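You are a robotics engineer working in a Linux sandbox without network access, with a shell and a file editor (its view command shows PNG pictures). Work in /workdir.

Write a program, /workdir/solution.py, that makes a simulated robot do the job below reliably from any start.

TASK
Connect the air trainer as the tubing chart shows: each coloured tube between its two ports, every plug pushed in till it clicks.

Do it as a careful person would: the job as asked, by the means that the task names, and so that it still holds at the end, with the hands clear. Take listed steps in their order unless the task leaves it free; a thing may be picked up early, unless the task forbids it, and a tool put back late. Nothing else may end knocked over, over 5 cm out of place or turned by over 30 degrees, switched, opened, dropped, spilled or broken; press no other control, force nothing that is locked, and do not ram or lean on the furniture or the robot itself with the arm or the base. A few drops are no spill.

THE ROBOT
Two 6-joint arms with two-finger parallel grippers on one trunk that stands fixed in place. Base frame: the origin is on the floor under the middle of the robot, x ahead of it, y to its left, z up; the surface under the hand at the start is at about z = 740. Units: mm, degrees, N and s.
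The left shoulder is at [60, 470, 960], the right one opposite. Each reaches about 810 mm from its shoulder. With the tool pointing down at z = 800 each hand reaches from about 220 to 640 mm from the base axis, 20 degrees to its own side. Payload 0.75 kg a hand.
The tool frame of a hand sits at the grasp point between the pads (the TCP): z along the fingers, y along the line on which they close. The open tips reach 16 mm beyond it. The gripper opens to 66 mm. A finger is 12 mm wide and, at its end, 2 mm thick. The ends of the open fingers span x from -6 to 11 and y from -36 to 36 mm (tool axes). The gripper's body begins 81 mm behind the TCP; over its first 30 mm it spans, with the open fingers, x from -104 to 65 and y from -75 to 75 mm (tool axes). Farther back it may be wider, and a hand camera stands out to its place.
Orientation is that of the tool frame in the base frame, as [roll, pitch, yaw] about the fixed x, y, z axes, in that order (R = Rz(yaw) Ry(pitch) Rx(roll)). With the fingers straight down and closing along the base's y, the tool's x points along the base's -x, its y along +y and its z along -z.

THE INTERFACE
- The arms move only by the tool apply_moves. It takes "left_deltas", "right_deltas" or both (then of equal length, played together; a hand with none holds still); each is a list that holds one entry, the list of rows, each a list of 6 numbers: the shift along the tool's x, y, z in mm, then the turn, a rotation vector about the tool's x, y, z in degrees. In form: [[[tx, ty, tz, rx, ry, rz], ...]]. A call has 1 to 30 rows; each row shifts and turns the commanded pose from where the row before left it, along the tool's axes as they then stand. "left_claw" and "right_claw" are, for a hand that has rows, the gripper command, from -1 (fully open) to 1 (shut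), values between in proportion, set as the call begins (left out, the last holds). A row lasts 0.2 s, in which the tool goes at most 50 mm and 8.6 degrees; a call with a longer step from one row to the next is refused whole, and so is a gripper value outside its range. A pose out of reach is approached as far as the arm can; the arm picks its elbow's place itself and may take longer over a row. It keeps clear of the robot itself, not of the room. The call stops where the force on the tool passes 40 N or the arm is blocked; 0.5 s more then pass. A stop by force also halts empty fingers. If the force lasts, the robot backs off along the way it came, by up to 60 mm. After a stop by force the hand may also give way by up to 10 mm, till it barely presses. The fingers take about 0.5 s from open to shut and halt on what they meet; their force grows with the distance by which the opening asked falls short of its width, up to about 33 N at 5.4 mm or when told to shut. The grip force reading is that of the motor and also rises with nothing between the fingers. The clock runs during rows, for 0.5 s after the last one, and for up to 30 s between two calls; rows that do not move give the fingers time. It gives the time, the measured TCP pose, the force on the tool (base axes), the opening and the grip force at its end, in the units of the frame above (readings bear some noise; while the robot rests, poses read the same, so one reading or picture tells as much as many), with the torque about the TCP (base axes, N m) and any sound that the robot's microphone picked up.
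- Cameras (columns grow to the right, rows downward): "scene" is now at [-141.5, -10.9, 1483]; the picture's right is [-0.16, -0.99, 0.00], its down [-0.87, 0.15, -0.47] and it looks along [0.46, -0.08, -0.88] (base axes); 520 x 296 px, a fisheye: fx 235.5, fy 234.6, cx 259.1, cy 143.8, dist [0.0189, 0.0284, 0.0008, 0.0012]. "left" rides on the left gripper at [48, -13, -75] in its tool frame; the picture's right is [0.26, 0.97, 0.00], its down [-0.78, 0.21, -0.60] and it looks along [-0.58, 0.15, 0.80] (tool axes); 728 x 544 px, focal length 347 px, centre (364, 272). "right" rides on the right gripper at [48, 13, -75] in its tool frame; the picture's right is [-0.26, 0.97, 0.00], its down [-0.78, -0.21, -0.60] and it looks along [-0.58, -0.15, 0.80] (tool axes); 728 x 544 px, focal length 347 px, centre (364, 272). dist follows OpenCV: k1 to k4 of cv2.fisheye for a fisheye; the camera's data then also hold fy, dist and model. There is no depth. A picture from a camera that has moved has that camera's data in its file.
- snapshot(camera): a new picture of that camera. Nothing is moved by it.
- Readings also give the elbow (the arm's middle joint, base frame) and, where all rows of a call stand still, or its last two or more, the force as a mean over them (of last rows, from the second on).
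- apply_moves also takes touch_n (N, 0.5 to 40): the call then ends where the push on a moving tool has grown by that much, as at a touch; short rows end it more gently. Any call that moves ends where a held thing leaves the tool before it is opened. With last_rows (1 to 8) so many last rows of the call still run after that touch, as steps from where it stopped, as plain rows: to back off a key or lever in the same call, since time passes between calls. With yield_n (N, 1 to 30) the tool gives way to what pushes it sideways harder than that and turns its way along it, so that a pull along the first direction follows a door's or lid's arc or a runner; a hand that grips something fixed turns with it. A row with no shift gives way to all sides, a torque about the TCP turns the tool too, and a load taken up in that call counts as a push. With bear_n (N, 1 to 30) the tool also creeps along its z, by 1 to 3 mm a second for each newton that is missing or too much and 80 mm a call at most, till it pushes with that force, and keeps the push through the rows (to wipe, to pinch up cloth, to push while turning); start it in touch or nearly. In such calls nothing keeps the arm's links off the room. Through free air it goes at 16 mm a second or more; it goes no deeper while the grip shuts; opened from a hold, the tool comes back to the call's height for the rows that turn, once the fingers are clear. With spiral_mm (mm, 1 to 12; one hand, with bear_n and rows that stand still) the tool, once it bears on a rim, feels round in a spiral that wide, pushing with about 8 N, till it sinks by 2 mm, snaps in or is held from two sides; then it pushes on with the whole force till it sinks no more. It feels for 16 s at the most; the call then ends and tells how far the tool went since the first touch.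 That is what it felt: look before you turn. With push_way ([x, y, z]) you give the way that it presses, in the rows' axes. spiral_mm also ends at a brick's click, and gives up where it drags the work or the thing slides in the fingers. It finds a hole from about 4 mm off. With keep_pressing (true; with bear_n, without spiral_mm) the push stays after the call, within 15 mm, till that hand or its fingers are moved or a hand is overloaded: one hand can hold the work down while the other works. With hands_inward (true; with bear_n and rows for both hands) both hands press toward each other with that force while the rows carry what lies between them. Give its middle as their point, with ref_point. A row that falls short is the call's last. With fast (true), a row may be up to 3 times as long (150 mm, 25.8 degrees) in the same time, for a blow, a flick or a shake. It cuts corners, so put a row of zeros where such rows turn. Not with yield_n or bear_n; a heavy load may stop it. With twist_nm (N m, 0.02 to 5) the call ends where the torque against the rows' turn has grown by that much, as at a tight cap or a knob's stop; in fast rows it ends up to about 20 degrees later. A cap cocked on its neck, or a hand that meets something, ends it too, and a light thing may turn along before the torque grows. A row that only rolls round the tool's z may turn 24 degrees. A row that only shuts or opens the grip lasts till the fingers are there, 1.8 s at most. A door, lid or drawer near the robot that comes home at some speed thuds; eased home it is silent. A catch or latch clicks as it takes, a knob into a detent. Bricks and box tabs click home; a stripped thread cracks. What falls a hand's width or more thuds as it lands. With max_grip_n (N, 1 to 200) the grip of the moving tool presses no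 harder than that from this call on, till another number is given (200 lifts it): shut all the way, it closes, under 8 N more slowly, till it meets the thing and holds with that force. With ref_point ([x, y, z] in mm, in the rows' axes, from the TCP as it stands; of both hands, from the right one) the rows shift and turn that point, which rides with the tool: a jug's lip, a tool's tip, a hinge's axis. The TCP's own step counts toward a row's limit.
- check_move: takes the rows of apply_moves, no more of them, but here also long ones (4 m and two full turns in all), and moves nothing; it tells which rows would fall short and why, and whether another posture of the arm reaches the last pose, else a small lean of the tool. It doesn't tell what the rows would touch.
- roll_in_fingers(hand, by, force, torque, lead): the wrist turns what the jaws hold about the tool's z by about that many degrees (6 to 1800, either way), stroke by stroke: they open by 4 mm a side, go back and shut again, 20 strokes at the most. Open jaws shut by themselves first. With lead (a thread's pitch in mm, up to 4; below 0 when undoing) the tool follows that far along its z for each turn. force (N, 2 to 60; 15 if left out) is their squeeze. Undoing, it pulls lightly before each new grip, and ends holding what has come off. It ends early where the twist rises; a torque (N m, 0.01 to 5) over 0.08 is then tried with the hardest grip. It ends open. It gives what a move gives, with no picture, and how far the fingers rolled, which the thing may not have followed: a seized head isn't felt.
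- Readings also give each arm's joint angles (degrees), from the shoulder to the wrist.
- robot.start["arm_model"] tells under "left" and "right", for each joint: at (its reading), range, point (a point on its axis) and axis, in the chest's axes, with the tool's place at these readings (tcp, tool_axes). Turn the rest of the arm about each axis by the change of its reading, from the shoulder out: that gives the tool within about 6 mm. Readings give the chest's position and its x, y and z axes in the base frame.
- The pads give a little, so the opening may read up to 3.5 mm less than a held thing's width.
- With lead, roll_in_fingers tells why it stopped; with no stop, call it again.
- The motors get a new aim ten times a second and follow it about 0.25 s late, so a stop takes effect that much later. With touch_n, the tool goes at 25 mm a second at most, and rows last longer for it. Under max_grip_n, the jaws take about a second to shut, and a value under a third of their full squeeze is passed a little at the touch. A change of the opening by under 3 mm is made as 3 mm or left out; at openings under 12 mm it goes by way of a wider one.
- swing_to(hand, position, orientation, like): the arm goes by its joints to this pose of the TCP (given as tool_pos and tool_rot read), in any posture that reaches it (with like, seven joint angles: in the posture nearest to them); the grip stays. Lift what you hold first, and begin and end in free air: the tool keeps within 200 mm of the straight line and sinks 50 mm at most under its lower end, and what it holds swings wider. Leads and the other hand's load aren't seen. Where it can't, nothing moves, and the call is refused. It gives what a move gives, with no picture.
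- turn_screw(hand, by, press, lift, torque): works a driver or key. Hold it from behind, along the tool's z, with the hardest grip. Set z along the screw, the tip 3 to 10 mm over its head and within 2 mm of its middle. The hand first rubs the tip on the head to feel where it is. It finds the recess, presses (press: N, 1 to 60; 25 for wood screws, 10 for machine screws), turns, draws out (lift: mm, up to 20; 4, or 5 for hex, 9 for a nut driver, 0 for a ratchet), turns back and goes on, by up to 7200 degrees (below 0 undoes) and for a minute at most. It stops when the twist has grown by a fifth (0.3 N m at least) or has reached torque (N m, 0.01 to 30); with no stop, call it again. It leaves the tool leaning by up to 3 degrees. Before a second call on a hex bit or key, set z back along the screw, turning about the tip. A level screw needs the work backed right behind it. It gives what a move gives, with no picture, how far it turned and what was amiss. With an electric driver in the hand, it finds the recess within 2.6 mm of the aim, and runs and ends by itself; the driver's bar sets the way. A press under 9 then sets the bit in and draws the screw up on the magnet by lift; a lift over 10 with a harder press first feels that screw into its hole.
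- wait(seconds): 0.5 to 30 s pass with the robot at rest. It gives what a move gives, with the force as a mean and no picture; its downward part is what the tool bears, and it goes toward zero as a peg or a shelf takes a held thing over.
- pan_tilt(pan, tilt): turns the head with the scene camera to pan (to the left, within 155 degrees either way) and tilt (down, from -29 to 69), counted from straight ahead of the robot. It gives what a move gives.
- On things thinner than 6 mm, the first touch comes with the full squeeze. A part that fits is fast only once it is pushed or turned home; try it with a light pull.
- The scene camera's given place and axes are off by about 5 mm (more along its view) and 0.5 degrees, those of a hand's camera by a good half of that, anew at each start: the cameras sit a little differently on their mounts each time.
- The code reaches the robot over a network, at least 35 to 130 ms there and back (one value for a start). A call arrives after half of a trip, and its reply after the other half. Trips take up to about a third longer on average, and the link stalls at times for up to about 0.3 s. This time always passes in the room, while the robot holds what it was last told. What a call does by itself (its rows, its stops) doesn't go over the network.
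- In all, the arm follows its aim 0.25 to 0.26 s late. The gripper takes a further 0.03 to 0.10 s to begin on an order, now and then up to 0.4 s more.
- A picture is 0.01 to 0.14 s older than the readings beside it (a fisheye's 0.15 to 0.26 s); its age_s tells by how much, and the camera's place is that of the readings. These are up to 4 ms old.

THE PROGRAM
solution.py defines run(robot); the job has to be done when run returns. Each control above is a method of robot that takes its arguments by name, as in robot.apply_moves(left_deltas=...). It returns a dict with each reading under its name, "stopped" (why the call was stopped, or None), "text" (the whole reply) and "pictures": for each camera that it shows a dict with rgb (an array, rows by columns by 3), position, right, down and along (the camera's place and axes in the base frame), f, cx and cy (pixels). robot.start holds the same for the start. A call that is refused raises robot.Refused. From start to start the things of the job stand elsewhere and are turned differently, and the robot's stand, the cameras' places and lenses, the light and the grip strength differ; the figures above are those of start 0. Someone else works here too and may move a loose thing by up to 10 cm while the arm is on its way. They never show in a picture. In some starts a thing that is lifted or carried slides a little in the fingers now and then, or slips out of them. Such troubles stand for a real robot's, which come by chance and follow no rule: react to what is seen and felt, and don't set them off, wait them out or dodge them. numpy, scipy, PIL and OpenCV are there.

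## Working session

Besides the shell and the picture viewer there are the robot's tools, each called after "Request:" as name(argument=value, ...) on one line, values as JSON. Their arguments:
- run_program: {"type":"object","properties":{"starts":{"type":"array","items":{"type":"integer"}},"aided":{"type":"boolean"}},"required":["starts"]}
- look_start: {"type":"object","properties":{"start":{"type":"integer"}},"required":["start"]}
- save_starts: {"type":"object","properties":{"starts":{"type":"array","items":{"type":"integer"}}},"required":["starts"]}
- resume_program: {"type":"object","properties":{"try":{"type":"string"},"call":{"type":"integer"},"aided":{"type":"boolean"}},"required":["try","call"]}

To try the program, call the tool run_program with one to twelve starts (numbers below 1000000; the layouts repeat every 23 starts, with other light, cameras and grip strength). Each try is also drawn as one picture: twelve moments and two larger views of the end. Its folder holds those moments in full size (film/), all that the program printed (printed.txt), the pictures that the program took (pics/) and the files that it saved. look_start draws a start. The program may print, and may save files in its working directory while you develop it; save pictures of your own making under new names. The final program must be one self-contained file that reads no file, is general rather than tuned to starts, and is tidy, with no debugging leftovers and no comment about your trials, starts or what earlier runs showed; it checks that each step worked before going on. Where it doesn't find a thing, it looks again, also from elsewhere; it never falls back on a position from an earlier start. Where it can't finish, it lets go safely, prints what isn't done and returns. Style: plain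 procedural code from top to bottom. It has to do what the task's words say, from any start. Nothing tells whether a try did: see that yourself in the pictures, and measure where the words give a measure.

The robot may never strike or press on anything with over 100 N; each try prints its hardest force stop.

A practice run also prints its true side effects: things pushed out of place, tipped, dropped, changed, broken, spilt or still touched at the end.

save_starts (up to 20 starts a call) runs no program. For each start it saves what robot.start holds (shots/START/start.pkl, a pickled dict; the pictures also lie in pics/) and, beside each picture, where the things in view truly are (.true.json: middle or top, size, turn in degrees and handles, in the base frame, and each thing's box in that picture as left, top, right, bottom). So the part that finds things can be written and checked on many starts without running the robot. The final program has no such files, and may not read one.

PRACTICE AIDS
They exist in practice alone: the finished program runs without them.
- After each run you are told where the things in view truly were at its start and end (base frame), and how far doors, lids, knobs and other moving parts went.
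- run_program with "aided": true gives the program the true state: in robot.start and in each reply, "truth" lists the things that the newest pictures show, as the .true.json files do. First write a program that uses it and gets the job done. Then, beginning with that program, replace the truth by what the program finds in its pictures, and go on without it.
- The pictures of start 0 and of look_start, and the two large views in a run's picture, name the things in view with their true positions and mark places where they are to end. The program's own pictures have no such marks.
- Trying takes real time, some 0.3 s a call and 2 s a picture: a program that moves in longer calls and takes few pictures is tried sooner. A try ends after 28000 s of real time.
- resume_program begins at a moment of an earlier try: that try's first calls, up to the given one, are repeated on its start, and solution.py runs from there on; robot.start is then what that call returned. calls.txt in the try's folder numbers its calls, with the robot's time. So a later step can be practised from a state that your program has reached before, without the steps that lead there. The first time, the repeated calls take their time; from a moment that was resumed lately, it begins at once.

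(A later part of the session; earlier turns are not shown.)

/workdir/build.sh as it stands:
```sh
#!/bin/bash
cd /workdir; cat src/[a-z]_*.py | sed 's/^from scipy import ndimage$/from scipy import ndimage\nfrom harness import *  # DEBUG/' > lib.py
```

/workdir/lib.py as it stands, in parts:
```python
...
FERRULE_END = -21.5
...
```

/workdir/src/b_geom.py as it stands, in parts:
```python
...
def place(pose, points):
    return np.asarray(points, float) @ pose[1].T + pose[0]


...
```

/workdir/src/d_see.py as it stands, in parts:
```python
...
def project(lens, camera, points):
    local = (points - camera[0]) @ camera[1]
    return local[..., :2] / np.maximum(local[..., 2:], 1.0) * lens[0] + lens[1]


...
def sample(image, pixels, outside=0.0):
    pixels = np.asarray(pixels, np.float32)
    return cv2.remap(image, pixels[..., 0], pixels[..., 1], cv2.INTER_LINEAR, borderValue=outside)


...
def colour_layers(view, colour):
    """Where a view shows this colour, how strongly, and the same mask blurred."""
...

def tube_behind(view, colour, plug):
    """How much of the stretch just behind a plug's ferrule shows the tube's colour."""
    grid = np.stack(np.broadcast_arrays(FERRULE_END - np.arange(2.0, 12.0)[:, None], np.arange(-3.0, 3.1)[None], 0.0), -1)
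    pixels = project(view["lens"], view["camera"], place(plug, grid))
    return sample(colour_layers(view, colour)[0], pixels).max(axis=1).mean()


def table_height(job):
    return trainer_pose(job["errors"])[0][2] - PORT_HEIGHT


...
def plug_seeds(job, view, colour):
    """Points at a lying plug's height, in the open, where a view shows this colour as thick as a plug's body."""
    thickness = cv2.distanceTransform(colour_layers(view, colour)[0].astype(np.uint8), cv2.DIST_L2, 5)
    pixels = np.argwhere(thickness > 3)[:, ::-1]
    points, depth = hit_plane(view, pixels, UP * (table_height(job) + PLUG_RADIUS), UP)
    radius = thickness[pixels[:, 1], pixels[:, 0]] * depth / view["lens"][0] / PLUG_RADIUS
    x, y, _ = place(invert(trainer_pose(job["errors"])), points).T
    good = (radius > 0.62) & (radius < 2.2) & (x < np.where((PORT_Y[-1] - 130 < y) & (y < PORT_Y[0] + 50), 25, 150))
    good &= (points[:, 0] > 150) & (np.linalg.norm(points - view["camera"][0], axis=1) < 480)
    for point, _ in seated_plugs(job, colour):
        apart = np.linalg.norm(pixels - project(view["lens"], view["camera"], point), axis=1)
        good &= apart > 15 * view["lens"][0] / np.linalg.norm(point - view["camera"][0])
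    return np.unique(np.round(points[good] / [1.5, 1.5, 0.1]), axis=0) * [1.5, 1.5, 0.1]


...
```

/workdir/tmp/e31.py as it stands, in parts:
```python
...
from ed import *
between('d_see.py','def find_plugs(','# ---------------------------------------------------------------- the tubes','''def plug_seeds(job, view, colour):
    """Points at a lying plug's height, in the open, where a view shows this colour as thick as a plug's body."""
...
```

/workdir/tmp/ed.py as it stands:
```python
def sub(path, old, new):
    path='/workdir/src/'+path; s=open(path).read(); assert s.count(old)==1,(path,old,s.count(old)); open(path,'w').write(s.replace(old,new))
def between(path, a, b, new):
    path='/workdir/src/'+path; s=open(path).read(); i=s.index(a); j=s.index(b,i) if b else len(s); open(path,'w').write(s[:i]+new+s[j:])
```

View /workdir/tmp/m.png

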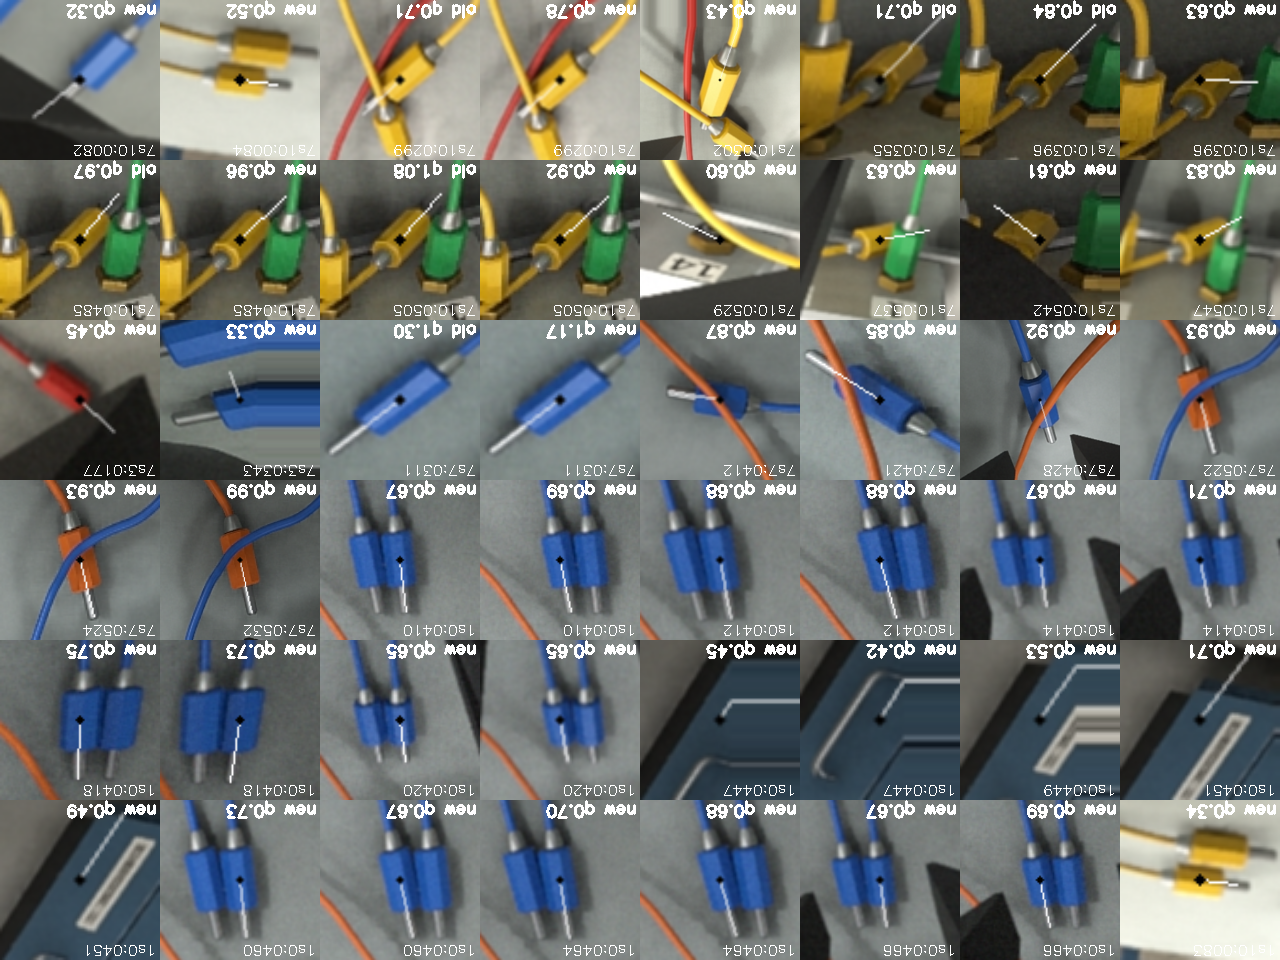

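```bash
cd /workdir; cat > tmp/e32.py <<'E'
import sys; sys.path.insert(0,'/workdir/tmp')
from ed import *
between('d_see.py','def tube_behind(','def table_height(','''def tube_behind(view, colour, plug):
    """How well a view shows the colour broken by a plug's ferrule and going on behind it as the tube."""
    grid = np.stack(np.broadcast_arrays(FERRULE_END - np.arange(-7.0, 12.0)[:, None], np.arange(-3.0, 3.1)[None], 1.0), -1)
    shown = sample(colour_layers(view, colour)[0], project(view["lens"], view["camera"], place(plug, grid)))
    return shown[9:].max(axis=1).mean() * (shown[:9, 2:5].mean(axis=1).min() < 0.5)


''')
sub('d_see.py','PORT_Y[0] + 50), 25, 150))','PORT_Y[0] + 50), 0, 150))')
E
python tmp/e32.py; ./build.sh; sed -i 's/\[:45\]/[:34]/' tmp/cmp.py; time python tmp/cmp.py 031 026
```

```text
same 1002 differ 75 weak only {'old': 50, 'new': 64} [23.341326475143433, 33.39425015449524]
real	1m3.927s
user	1m3.521s
sys	0m1.299s
```

View /workdir/tmp/m.png

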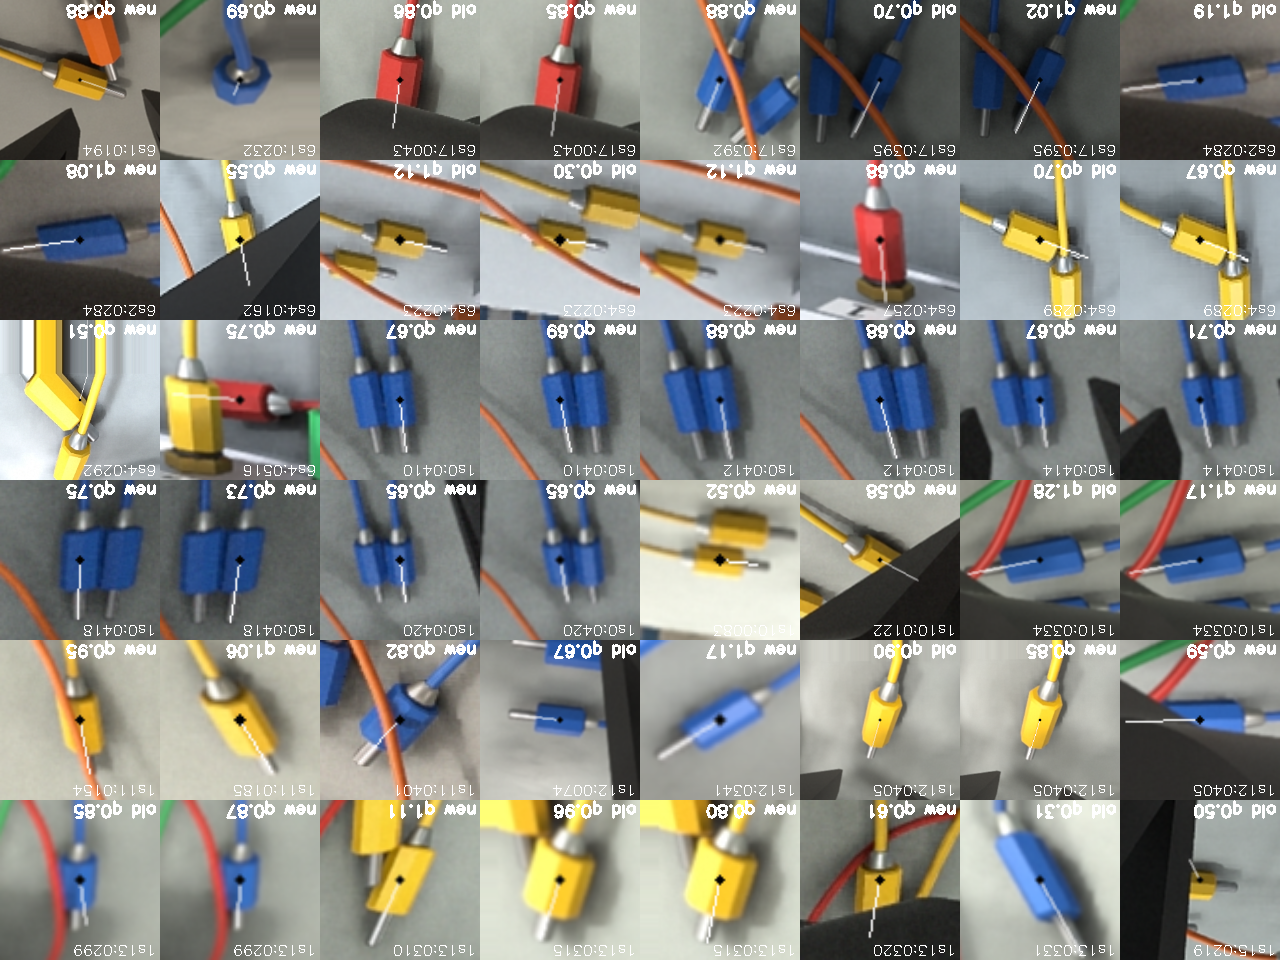

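```bash
cd /workdir && ls && wc -l src/*.py && cat build.sh && cat dev_solution.py && cat harness.py
```

```text
__pycache__
ba1.py
ba2.py
ba3.py
base0.py
build.sh
dev.py
dev_solution.py
fing.py
fr1.py
harness.py
kin1.py
lib.py
mont.py
pics
runs
shots
solution.py
src
start0
summ.sh
tmp
   63 src/a_head.py
  178 src/b_geom.py
  106 src/c_move.py
  465 src/d_see.py
   96 src/e_survey.py
  202 src/f_plan.py
  363 src/g_act.py
  165 src/h_job.py
 1638 total
#!/bin/bash
cd /workdir; cat src/[a-z]_*.py | sed 's/^from scipy import ndimage$/from scipy import ndimage\nfrom harness import *  # DEBUG/' > lib.py
import sys, builtins, traceback
sys.path.insert(0, '/workdir')
import lib, harness
def run(robot):
    tap = harness.Tap(robot)
    try:
        lib.run(tap)
        robot.snapshot(camera='scene')
    except Exception:
        builtins.print(traceback.format_exc()[-900:])
    finally:
        harness.dump(tap.job)
        t = open('debug.txt').read()
        builtins.print('FILLED', len(tap.job['filled']), tap.job['unsure'] or '', {k: t.count(k) for k in ('FAILED stuck', 'FAILED missed', 'FAILED pinch', 'FAILED shift', '   shift', 'SNAG', 'LOST', 'NOT SEATED', 'NOT FOUND', 'Broke', 'pop', 'thud', 'back 0', 'COVERED', '   draw') if k in t})
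import pickle, time, os, numpy as np
np.set_printoptions(precision=1, suppress=True, linewidth=200)
class Tap:
    """Counts the calls and keeps the replies, for looking at a try afterwards."""
    def __init__(s, robot, n=0):
        s.robot=robot; s.start=robot.start; s.Refused=robot.Refused; s.n=n; s.log=[]; s.truth={}; s.last=robot.start; s.t0=time.time()
    def __getattr__(s, name):
        f=getattr(s.robot,name)
        def call(**kw):
            r=f(**kw); s.n+=1
            s.log.append((s.n,name,kw,{k:v for k,v in r.items() if k!='pictures'}))
            if name=='snapshot': s.pic=r
            else: s.last=r
            if r.get('stopped') or r.get('heard'): print('  [call %d]'%s.n, (r.get('stopped') or '').split(';')[0][-60:], r.get('heard') or '')
            return r
        return call
def save(job, name):
    j={k:v for k,v in job.items() if k!='robot'}
    j['n']=job['robot'].n
    pickle.dump(j,open(name+'.pkl','wb')); print('checkpoint',name,'at call',j['n'])
def restore(robot, path):
    j=pickle.load(open(path,'rb')); j['robot']=Tap(robot,j.pop('n'))
    j.setdefault('clicks',0); j.setdefault('failures',[])
    for h in ('left','right'): j[h]['shoulder']=j[h]['chest']+j[h]['points'][1]; j[h].setdefault('load',None)
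    return j
def keep(job, view, name):
    v={k:x for k,x in view.items() if k not in('layers','hsv','grey')}; v['rgb']=v['rgb'].astype(np.uint8)
    j={k:x for k,x in job.items() if k not in('robot','sightings','views')}
    os.makedirs('v',exist_ok=True); pickle.dump((j,v,job['robot'].pic.get('truth')),open('v/%04d_%s.pkl'%(job['robot'].n,name),'wb'))
def load_view(path):
    j,v,t=pickle.load(open(path,'rb')); v['rgb']=v['rgb'].astype(np.float32); v['grey']=v['rgb'].mean(2); v['layers']={}; j.setdefault('sightings',[]); return j,v,t
def dump(job, name='log'):
    pickle.dump(job['robot'].log, open(name+'.pkl','wb'))
def show(job, v, c, name):
    keep(job, v, name)
    if job['robot'].pic.get('truth'): print(name, job['robot'].n, [(t['centre'], t['yaw']+90, t['tilt']) for t in job['robot'].pic.get('truth',[]) if t['name']==c+' tube plug'])

import builtins
def print(*a):
    with open('debug.txt','a') as f: builtins.print(*a,file=f)
```

```bash
cd /workdir && cat src/a_head.py src/b_geom.py src/c_move.py
```

```text
"""Connect the air trainer as its tubing chart shows.

Each arm's errors are measured from the rings of the ports, the plugs are found by their colour and
outline, and each plug is carried to its port, lined up by sight and pushed in till it clicks.
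Units are mm, degrees and N. A pose is a pair (position, rotation matrix) in the base frame.
"""
import itertools

import cv2
import numpy as np
from scipy import ndimage

HANDS = ("left", "right")
JOINTS = [0, 1, 3, 4, 5, 6]
HAND_LENGTH = 200.0
UPPER_ARM_BEND = 11.24
TRUNK_FRONT = 176.0
NEAREST_LAID = 225.0

# The trainer: its ports in a row from left to right, and how far left of its button each lies.
PORTS = ("AIR SUPPLY 6 bar", "AIR SUPPLY 3 bar", "START VALVE 1", "START VALVE 2", "MAIN VALVE 14",
         "MAIN VALVE 1", "MAIN VALVE 4", "MAIN VALVE 2", "CYLINDER A", "CYLINDER B")
PORT_Y = np.array([159.0, 104.9, 24.8, -26.2, -104.2, -150.2, -196.1, -242.1, -310.0, -415.7])
PORT_HEIGHT = 40.0
RING_RADIUS = 3.75
TABLE_Z = 740.0
CHART = {"red": (0, 5), "green": (1, 2), "yellow": (3, 4), "blue": (6, 8), "orange": (7, 9)}
ORDER = ("green", "orange", "red", "yellow", "blue")

# A plug: its x runs from the middle of the eight-sided body towards the nipple.
PLUG_RADIUS = 7.5
BODY_END = 13.0
NIPPLE_END = 27.5
FERRULE_END = -21.5
SEATED = 14.7
PLUGS_APART = 12.0
TUBE_RADIUS = 3.0
TUBE_LENGTH = {"red": 430.0, "green": 270.0, "yellow": 270.0, "blue": 270.0, "orange": 270.0}
LONGEST_LIFTED = 300.0
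TILTS = (13, 21, 28)
HUES = {"red": (-14, 2, 11), "orange": (12, 22, 35), "yellow": (36, 46, 62),
        "green": (115, 138, 160), "blue": (205, 218, 235)}

# From where a tube is looked at: how far behind its plug, how far aside and from what height.
TRACING_VIEWS = ((75, 0, 310), (100, 0, 380), (75, 70, 330), (75, -70, 330))

# What may be wrong: the trainer's place and turn, then for each arm the zeros of its joints and the
# shifts and turns of its base and its camera. SLACK is what is left over in a single picture.
TRAINER_DOUBT = [150.0, 250.0, 2.0, 2.0]
ARM_DOUBT = [1.5, 1.2, 1.8, 3.5, 2.5, 2.0, 3.0, 3.0, 3.0, 0.4, 0.4, 0.4, 0.6, 0.6, 0.8, 0.25, 0.25, 0.25]
DOUBT = np.array(TRAINER_DOUBT + 2 * ARM_DOUBT)
SLACK = np.array([0.35, 0.35, 0.45, 0.08, 0.08, 0.08])
ERRORS_OF = {"left": slice(4, 22), "right": slice(22, 40)}

# How far each joint's aim must lead it before it slides.
FRICTION = np.array([0.31, 0.75, 0.48, 0.13, 0.14, 0.26])

# The joints' stiffness in N mm for a degree, and the most by which an aim may lead the first joint.
STIFFNESS = np.array([1260.0, 3500.0, 3500.0, 800.0, 1050.0, 190.0])
LONGEST_LEAD = 6.0

DEGREE = np.pi / 180
UP = np.array([0.0, 0.0, 1.0])


# ---------------------------------------------------------------- geometry

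def turn(*vector):
    """The rotation matrix of a rotation vector in degrees."""
    return cv2.Rodrigues(np.array(vector, float) * DEGREE)[0]


def turn_vector(rotation):
    return cv2.Rodrigues(rotation)[0][:, 0] / DEGREE


def compose(first, second):
    return first[0] + first[1] @ second[0], first[1] @ second[1]


def invert(pose):
    return -pose[1].T @ pose[0], pose[1].T


def nudge(pose, step):
    """The pose after a shift and a turn about its own origin, both in outer axes."""
    return pose[0] + step[:3], turn(*step[3:]) @ pose[1]


def difference(pose, other):
    """The step that nudges the other pose onto this one."""
    return np.r_[pose[0] - other[0], turn_vector(pose[1] @ other[1].T)]


def shifted(pose, x=0.0, y=0.0, z=0.0):
    return pose[0] + np.array([x, y, z]), pose[1]


def place(pose, points):
    return np.asarray(points, float) @ pose[1].T + pose[0]


def square_up(matrix):
    left, _, right = np.linalg.svd(matrix)
    return left @ right


def tool_turn(heading, tilt, roll=0.0):
    """Fingers down, tilted so that they point towards the heading, then rolled about the heading."""
    return turn(0, 0, heading) @ turn(roll, 0, 0) @ turn(0, -tilt, 0) @ np.diag([-1.0, 1.0, -1.0])


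def heading_of(pose):
    return np.arctan2(pose[1][1, 0], pose[1][0, 0]) / DEGREE


def wrap(angle):
    return (angle + 180) % 360 - 180


# ---------------------------------------------------------------- the arms' geometry

def chain(arm, angles):
    """The tool's pose at these joint angles, with the axis of each joint and a point on it."""
    rotation, shift = np.eye(3), arm["chest"]
    axes, points = np.empty((6, 3)), np.empty((6, 3))
    for k in range(6):
        axis, point = arm["axes"][k], arm["points"][k]
        axes[k], points[k] = rotation @ axis, rotation @ point + shift
        rotation = rotation @ cv2.Rodrigues(axis * ((angles[k] - arm["zero"][k]) * DEGREE))[0]
        shift = points[k] - rotation @ point
    return compose((shift, rotation), arm["tool"]), axes, points


def twists(axes, points, position):
    """How a frame at this position shifts and turns for one degree about each of the axes."""
    return np.vstack([np.cross(axes, position - points).T * DEGREE, axes.T])


def solve_joints(arm, pose, angles):
    """The joint angles near the given ones that read as this pose."""
    weight = np.array([1.0, 1.0, 1.0, 3.0, 3.0, 3.0])
    for _ in range(25):
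        tool, axes, points = chain(arm, angles)
        miss = difference(pose, tool) * weight
        if np.abs(miss).max() < 0.02:
            break
        slope = twists(axes, points, tool[0]) * weight[:, None]
        step = np.linalg.solve(slope.T @ slope + 1e-3 * np.eye(6), slope.T @ miss)
        angles = angles + step * min(1.0, 20 / np.abs(step).max())
    return angles


def base_error(arm, errors):
    """The transform from where the arm's base is said to be to where it is."""
    rotation = turn(*errors[9:12])
    return arm["shoulder"] + errors[6:9] - rotation @ arm["shoulder"], rotation


def true_tool(job, hand, angles):
    arm, errors = job[hand], job["errors"][ERRORS_OF[hand]]
    return compose(base_error(arm, errors), chain(arm, angles + errors[:6])[0])


def posture(job, hand, pose):
    """The joint angles for a true pose, with the elbow up and the wrist bent down. None if out of reach."""
    arm = job[hand]
    pose = compose(invert(base_error(arm, job["errors"][ERRORS_OF[hand]])), pose)
    upper, fore = np.linalg.norm(arm["points"][[2, 4]] - arm["points"][[1, 2]], axis=1)
    x, y, z = pose[0] - HAND_LENGTH * pose[1][:, 2] - arm["shoulder"]
    far = np.sqrt(x * x + y * y + z * z)
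    if not 150 < far < upper + fore - 3:
        return None
    swing, slope = np.arctan2(y, x) / DEGREE, np.arccos(z / far) / DEGREE
    shoulder = slope - np.arccos((upper ** 2 + far ** 2 - fore ** 2) / (2 * upper * far)) / DEGREE - UPPER_ARM_BEND
    forearm = slope + np.arccos((fore ** 2 + far ** 2 - upper ** 2) / (2 * fore * far)) / DEGREE
    wrist = (turn(0, 0, swing) @ turn(0, forearm, 0)).T @ pose[1]
    roll, bend, spin = np.array([np.arctan2(wrist[1, 2], wrist[0, 2]), np.arccos(min(wrist[2, 2], 1.0)),
                                 np.arctan2(wrist[2, 1], -wrist[2, 0])]) / DEGREE
    way = np.sign(arm["axes"][0][2])
    return np.array([way * swing, shoulder, forearm - shoulder, way * roll, bend, way * spin])


def strain(job, hand, pose):
    """How awkward a true pose is for an arm: 0 when easy, infinite near its limits or a straight wrist."""
    angles = posture(job, hand, pose)
    if angles is None:
        return np.inf
    _, shoulder, elbow, roll, bend, spin = angles - job["errors"][ERRORS_OF[hand]][:6]
    excess = np.array([(shoulder - 54) / 13, (55 - elbow) / 25, (elbow - 135) / 20, (abs(roll) - 60) / 60,
                       (28 - bend) / 18, (bend - 105) / 15, (abs(spin) - 140) / 28])
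    return np.inf if excess.max() > 1 else 6 * np.sum(np.maximum(excess, 0) ** 2)


def joints_for(job, hand, pose):
    """The joint readings at which the tool truly has this pose."""
    arm, errors = job[hand], job["errors"][ERRORS_OF[hand]]
    angles = posture(job, hand, pose)
    if angles is None:
        raise RuntimeError(f"the {hand} arm can't reach {np.round(pose[0])}")
    return solve_joints(arm, compose(invert(base_error(arm, errors)), pose), angles) - errors[:6]


def true_camera(job, errors, view):
    """A view's camera pose under these errors, and how it changes with each of them."""
    arm, own = job[view["hand"]], errors[ERRORS_OF[view["hand"]]]
    tool, axes, points = chain(arm, view["angles"] + own[:6])
    tool = compose(base_error(arm, own), tool)
    camera = compose(tool, nudge(arm["mount"], own[12:]))
    shift = np.eye(6, 3)
    slope = np.zeros((6, len(errors)))
    slope[:, ERRORS_OF[view["hand"]]] = np.hstack([
        twists(axes, points, camera[0]), shift, twists(np.eye(3), points[1], camera[0]),
        shift @ tool[1], np.roll(shift, 3, axis=0) @ tool[1]])
    return camera, slope


def read_tool(reply, hand):
    roll, pitch, yaw = reply[hand + "_tool_rot"]
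    return np.array(reply[hand + "_tool_pos"], float), turn(0, 0, yaw) @ turn(0, pitch, 0) @ turn(roll, 0, 0)


def read_camera(picture):
    axes = np.array([picture["right"], picture["down"], picture["along"]], float).T
    return np.array(picture["position"], float), square_up(axes)


def describe_arm(start, hand):
    model = start["arm_model"][hand]
    axes = np.array(model["axis"], float)[JOINTS]
    tool = read_tool(start, hand)
    mount = compose(invert(tool), read_camera(start["pictures"][hand]))
    zero = np.array(model["at"], float)[JOINTS]
    arm = {"chest": np.array(start["chest position"], float), "zero": zero,
           "axes": axes / np.linalg.norm(axes, axis=1, keepdims=True), "points": np.array(model["point"], float)[JOINTS],
           "tool": (np.array(model["tcp"], float), square_up(np.array(model["tool_axes"], float).T)),
           "read_mount": mount, "mount": mount, "drift": np.zeros(6), "opening": start[hand + "_grip_width"],
           "parked": False, "load": None}
    arm["shoulder"] = arm["chest"] + arm["points"][1]
    arm["aim"] = arm["angles"] = solve_joints(arm, tool, zero)
    return arm


# ---------------------------------------------------------------- moving

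def take_readings(job, reply):
    job["clicks"] += any(sound in str(reply.get("heard")) for sound in ("snap", "click"))
    for hand in HANDS:
        arm = job[hand]
        rough = np.array(reply[hand + "_joint angles"], float)[JOINTS]
        arm["angles"] = solve_joints(arm, read_tool(reply, hand), rough)
        arm["opening"] = reply[hand + "_grip_width"]
        arm["force"] = np.array(reply[hand + "_force"], float)


def tool_pose(job, hand):
    return true_tool(job, hand, job[hand]["angles"])


def rows_between(arm, start, end, stride):
    """The rows that take the joints' aims evenly from start to end, each about a stride long at most."""
    count = int(np.abs(end - start).max() / 9) + 1
    while True:
        poses = [chain(arm, angles)[0] for angles in np.linspace(start, end, count + 1)]
        steps = [compose(invert(pose), following) for pose, following in zip(poses, poses[1:])]
        rows = np.array([np.r_[shift, turn_vector(rotation)] for shift, rotation in steps])
        excess = (np.linalg.norm(rows.reshape(-1, 2, 3), axis=2) / [stride, 8.0]).max()
        if excess <= 1:
            return rows.tolist()
        count = int(count * excess) + 1


def send_aims(job, hand, aims, stride=40.0, opening=None):
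    """Command the joints through these aims. Tells whether they got through."""
    arm = job[hand]
    rows = []
    for aim in aims:
        rows += rows_between(arm, arm["aim"], aim, stride)
        arm["aim"] = aim
    claw = {} if opening is None else {hand + "_claw": float(np.clip(1 - opening / 33, -1, 1))}
    for first in range(0, len(rows), 30):
        reply = job["robot"].apply_moves(**{hand + "_deltas": [rows[first:first + 30]]}, **claw)
        take_readings(job, reply)
        if reply["stopped"]:
            arm["aim"], arm["drift"] = arm["angles"], np.zeros(6)
            return False
        if "out of reach" in reply["text"]:
            arm["aim"] = arm["angles"] + arm["drift"]
            return False
    return True


def move(job, hand, *poses, stride=40.0, opening=None, free=True):
    """Take the tool through these true poses, with each joint's aim leading it by its friction.

    What a move through free air misses by is learnt for the next ones. Tells if it got through."""
    arm = job[hand]
    angles = arm["angles"]
    lead, aims = arm["aim"] - angles - arm["drift"], []
    for pose in poses:
        last, angles = angles, joints_for(job, hand, pose)
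        sliding = np.clip(np.abs(angles - last) / 0.12, 0, 1)
        lead = sliding * np.sign(angles - last) * FRICTION + (1 - sliding) * np.clip(lead, -0.8 * FRICTION, 0.8 * FRICTION)
        aims.append(angles + lead + arm["drift"])
    if not send_aims(job, hand, aims, stride, opening):
        return False
    if free:
        arm["drift"] = np.clip(arm["drift"] + 0.35 * sliding * np.clip(angles - arm["angles"], -1, 1), -1.8, 1.8)
    return True


def set_fingers(job, hand, opening):
    send_aims(job, hand, [job[hand]["aim"]], opening=opening)


def side_of(hand):
    return 1 if hand == "left" else -1


def rise(job, hand, height):
    """Go straight up to this height over the table, leaning towards the shoulder if the arm is too short."""
    position, rotation = tool_pose(job, hand)
    for lean in (0.0, 0.02, 0.05, 0.1):
        pose = np.r_[(position + lean * (job[hand]["shoulder"] - position))[:2], table_height(job) + height], rotation
        if pose[0][2] > position[2] + 10 and posture(job, hand, pose) is not None:
            move(job, hand, pose, stride=25.0)
            return


def park(job, hand):
    """Take a hand up and out of the other one's way."""
    if not job[hand]["parked"]:
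        rise(job, hand, 130.0)
        move(job, hand, (np.array([400.0, 450.0 * side_of(hand), 1000.0]), tool_turn(0, -5)))
        job[hand]["parked"] = True


def travel(job, hand, *poses, opening=None):
    """Take an empty hand to these poses over everything that is on the table."""
    park(job, HANDS[hand == "left"])
    job[hand]["parked"] = False
    for height in (110.0, 170.0):
        if np.linalg.norm(difference(poses[0], tool_pose(job, hand))[[0, 1, 5]]) > 25:
            rise(job, hand, height)
        if move(job, hand, *poses, opening=opening):
            return
    raise RuntimeError(f"the {hand} hand was stopped on its way")
```

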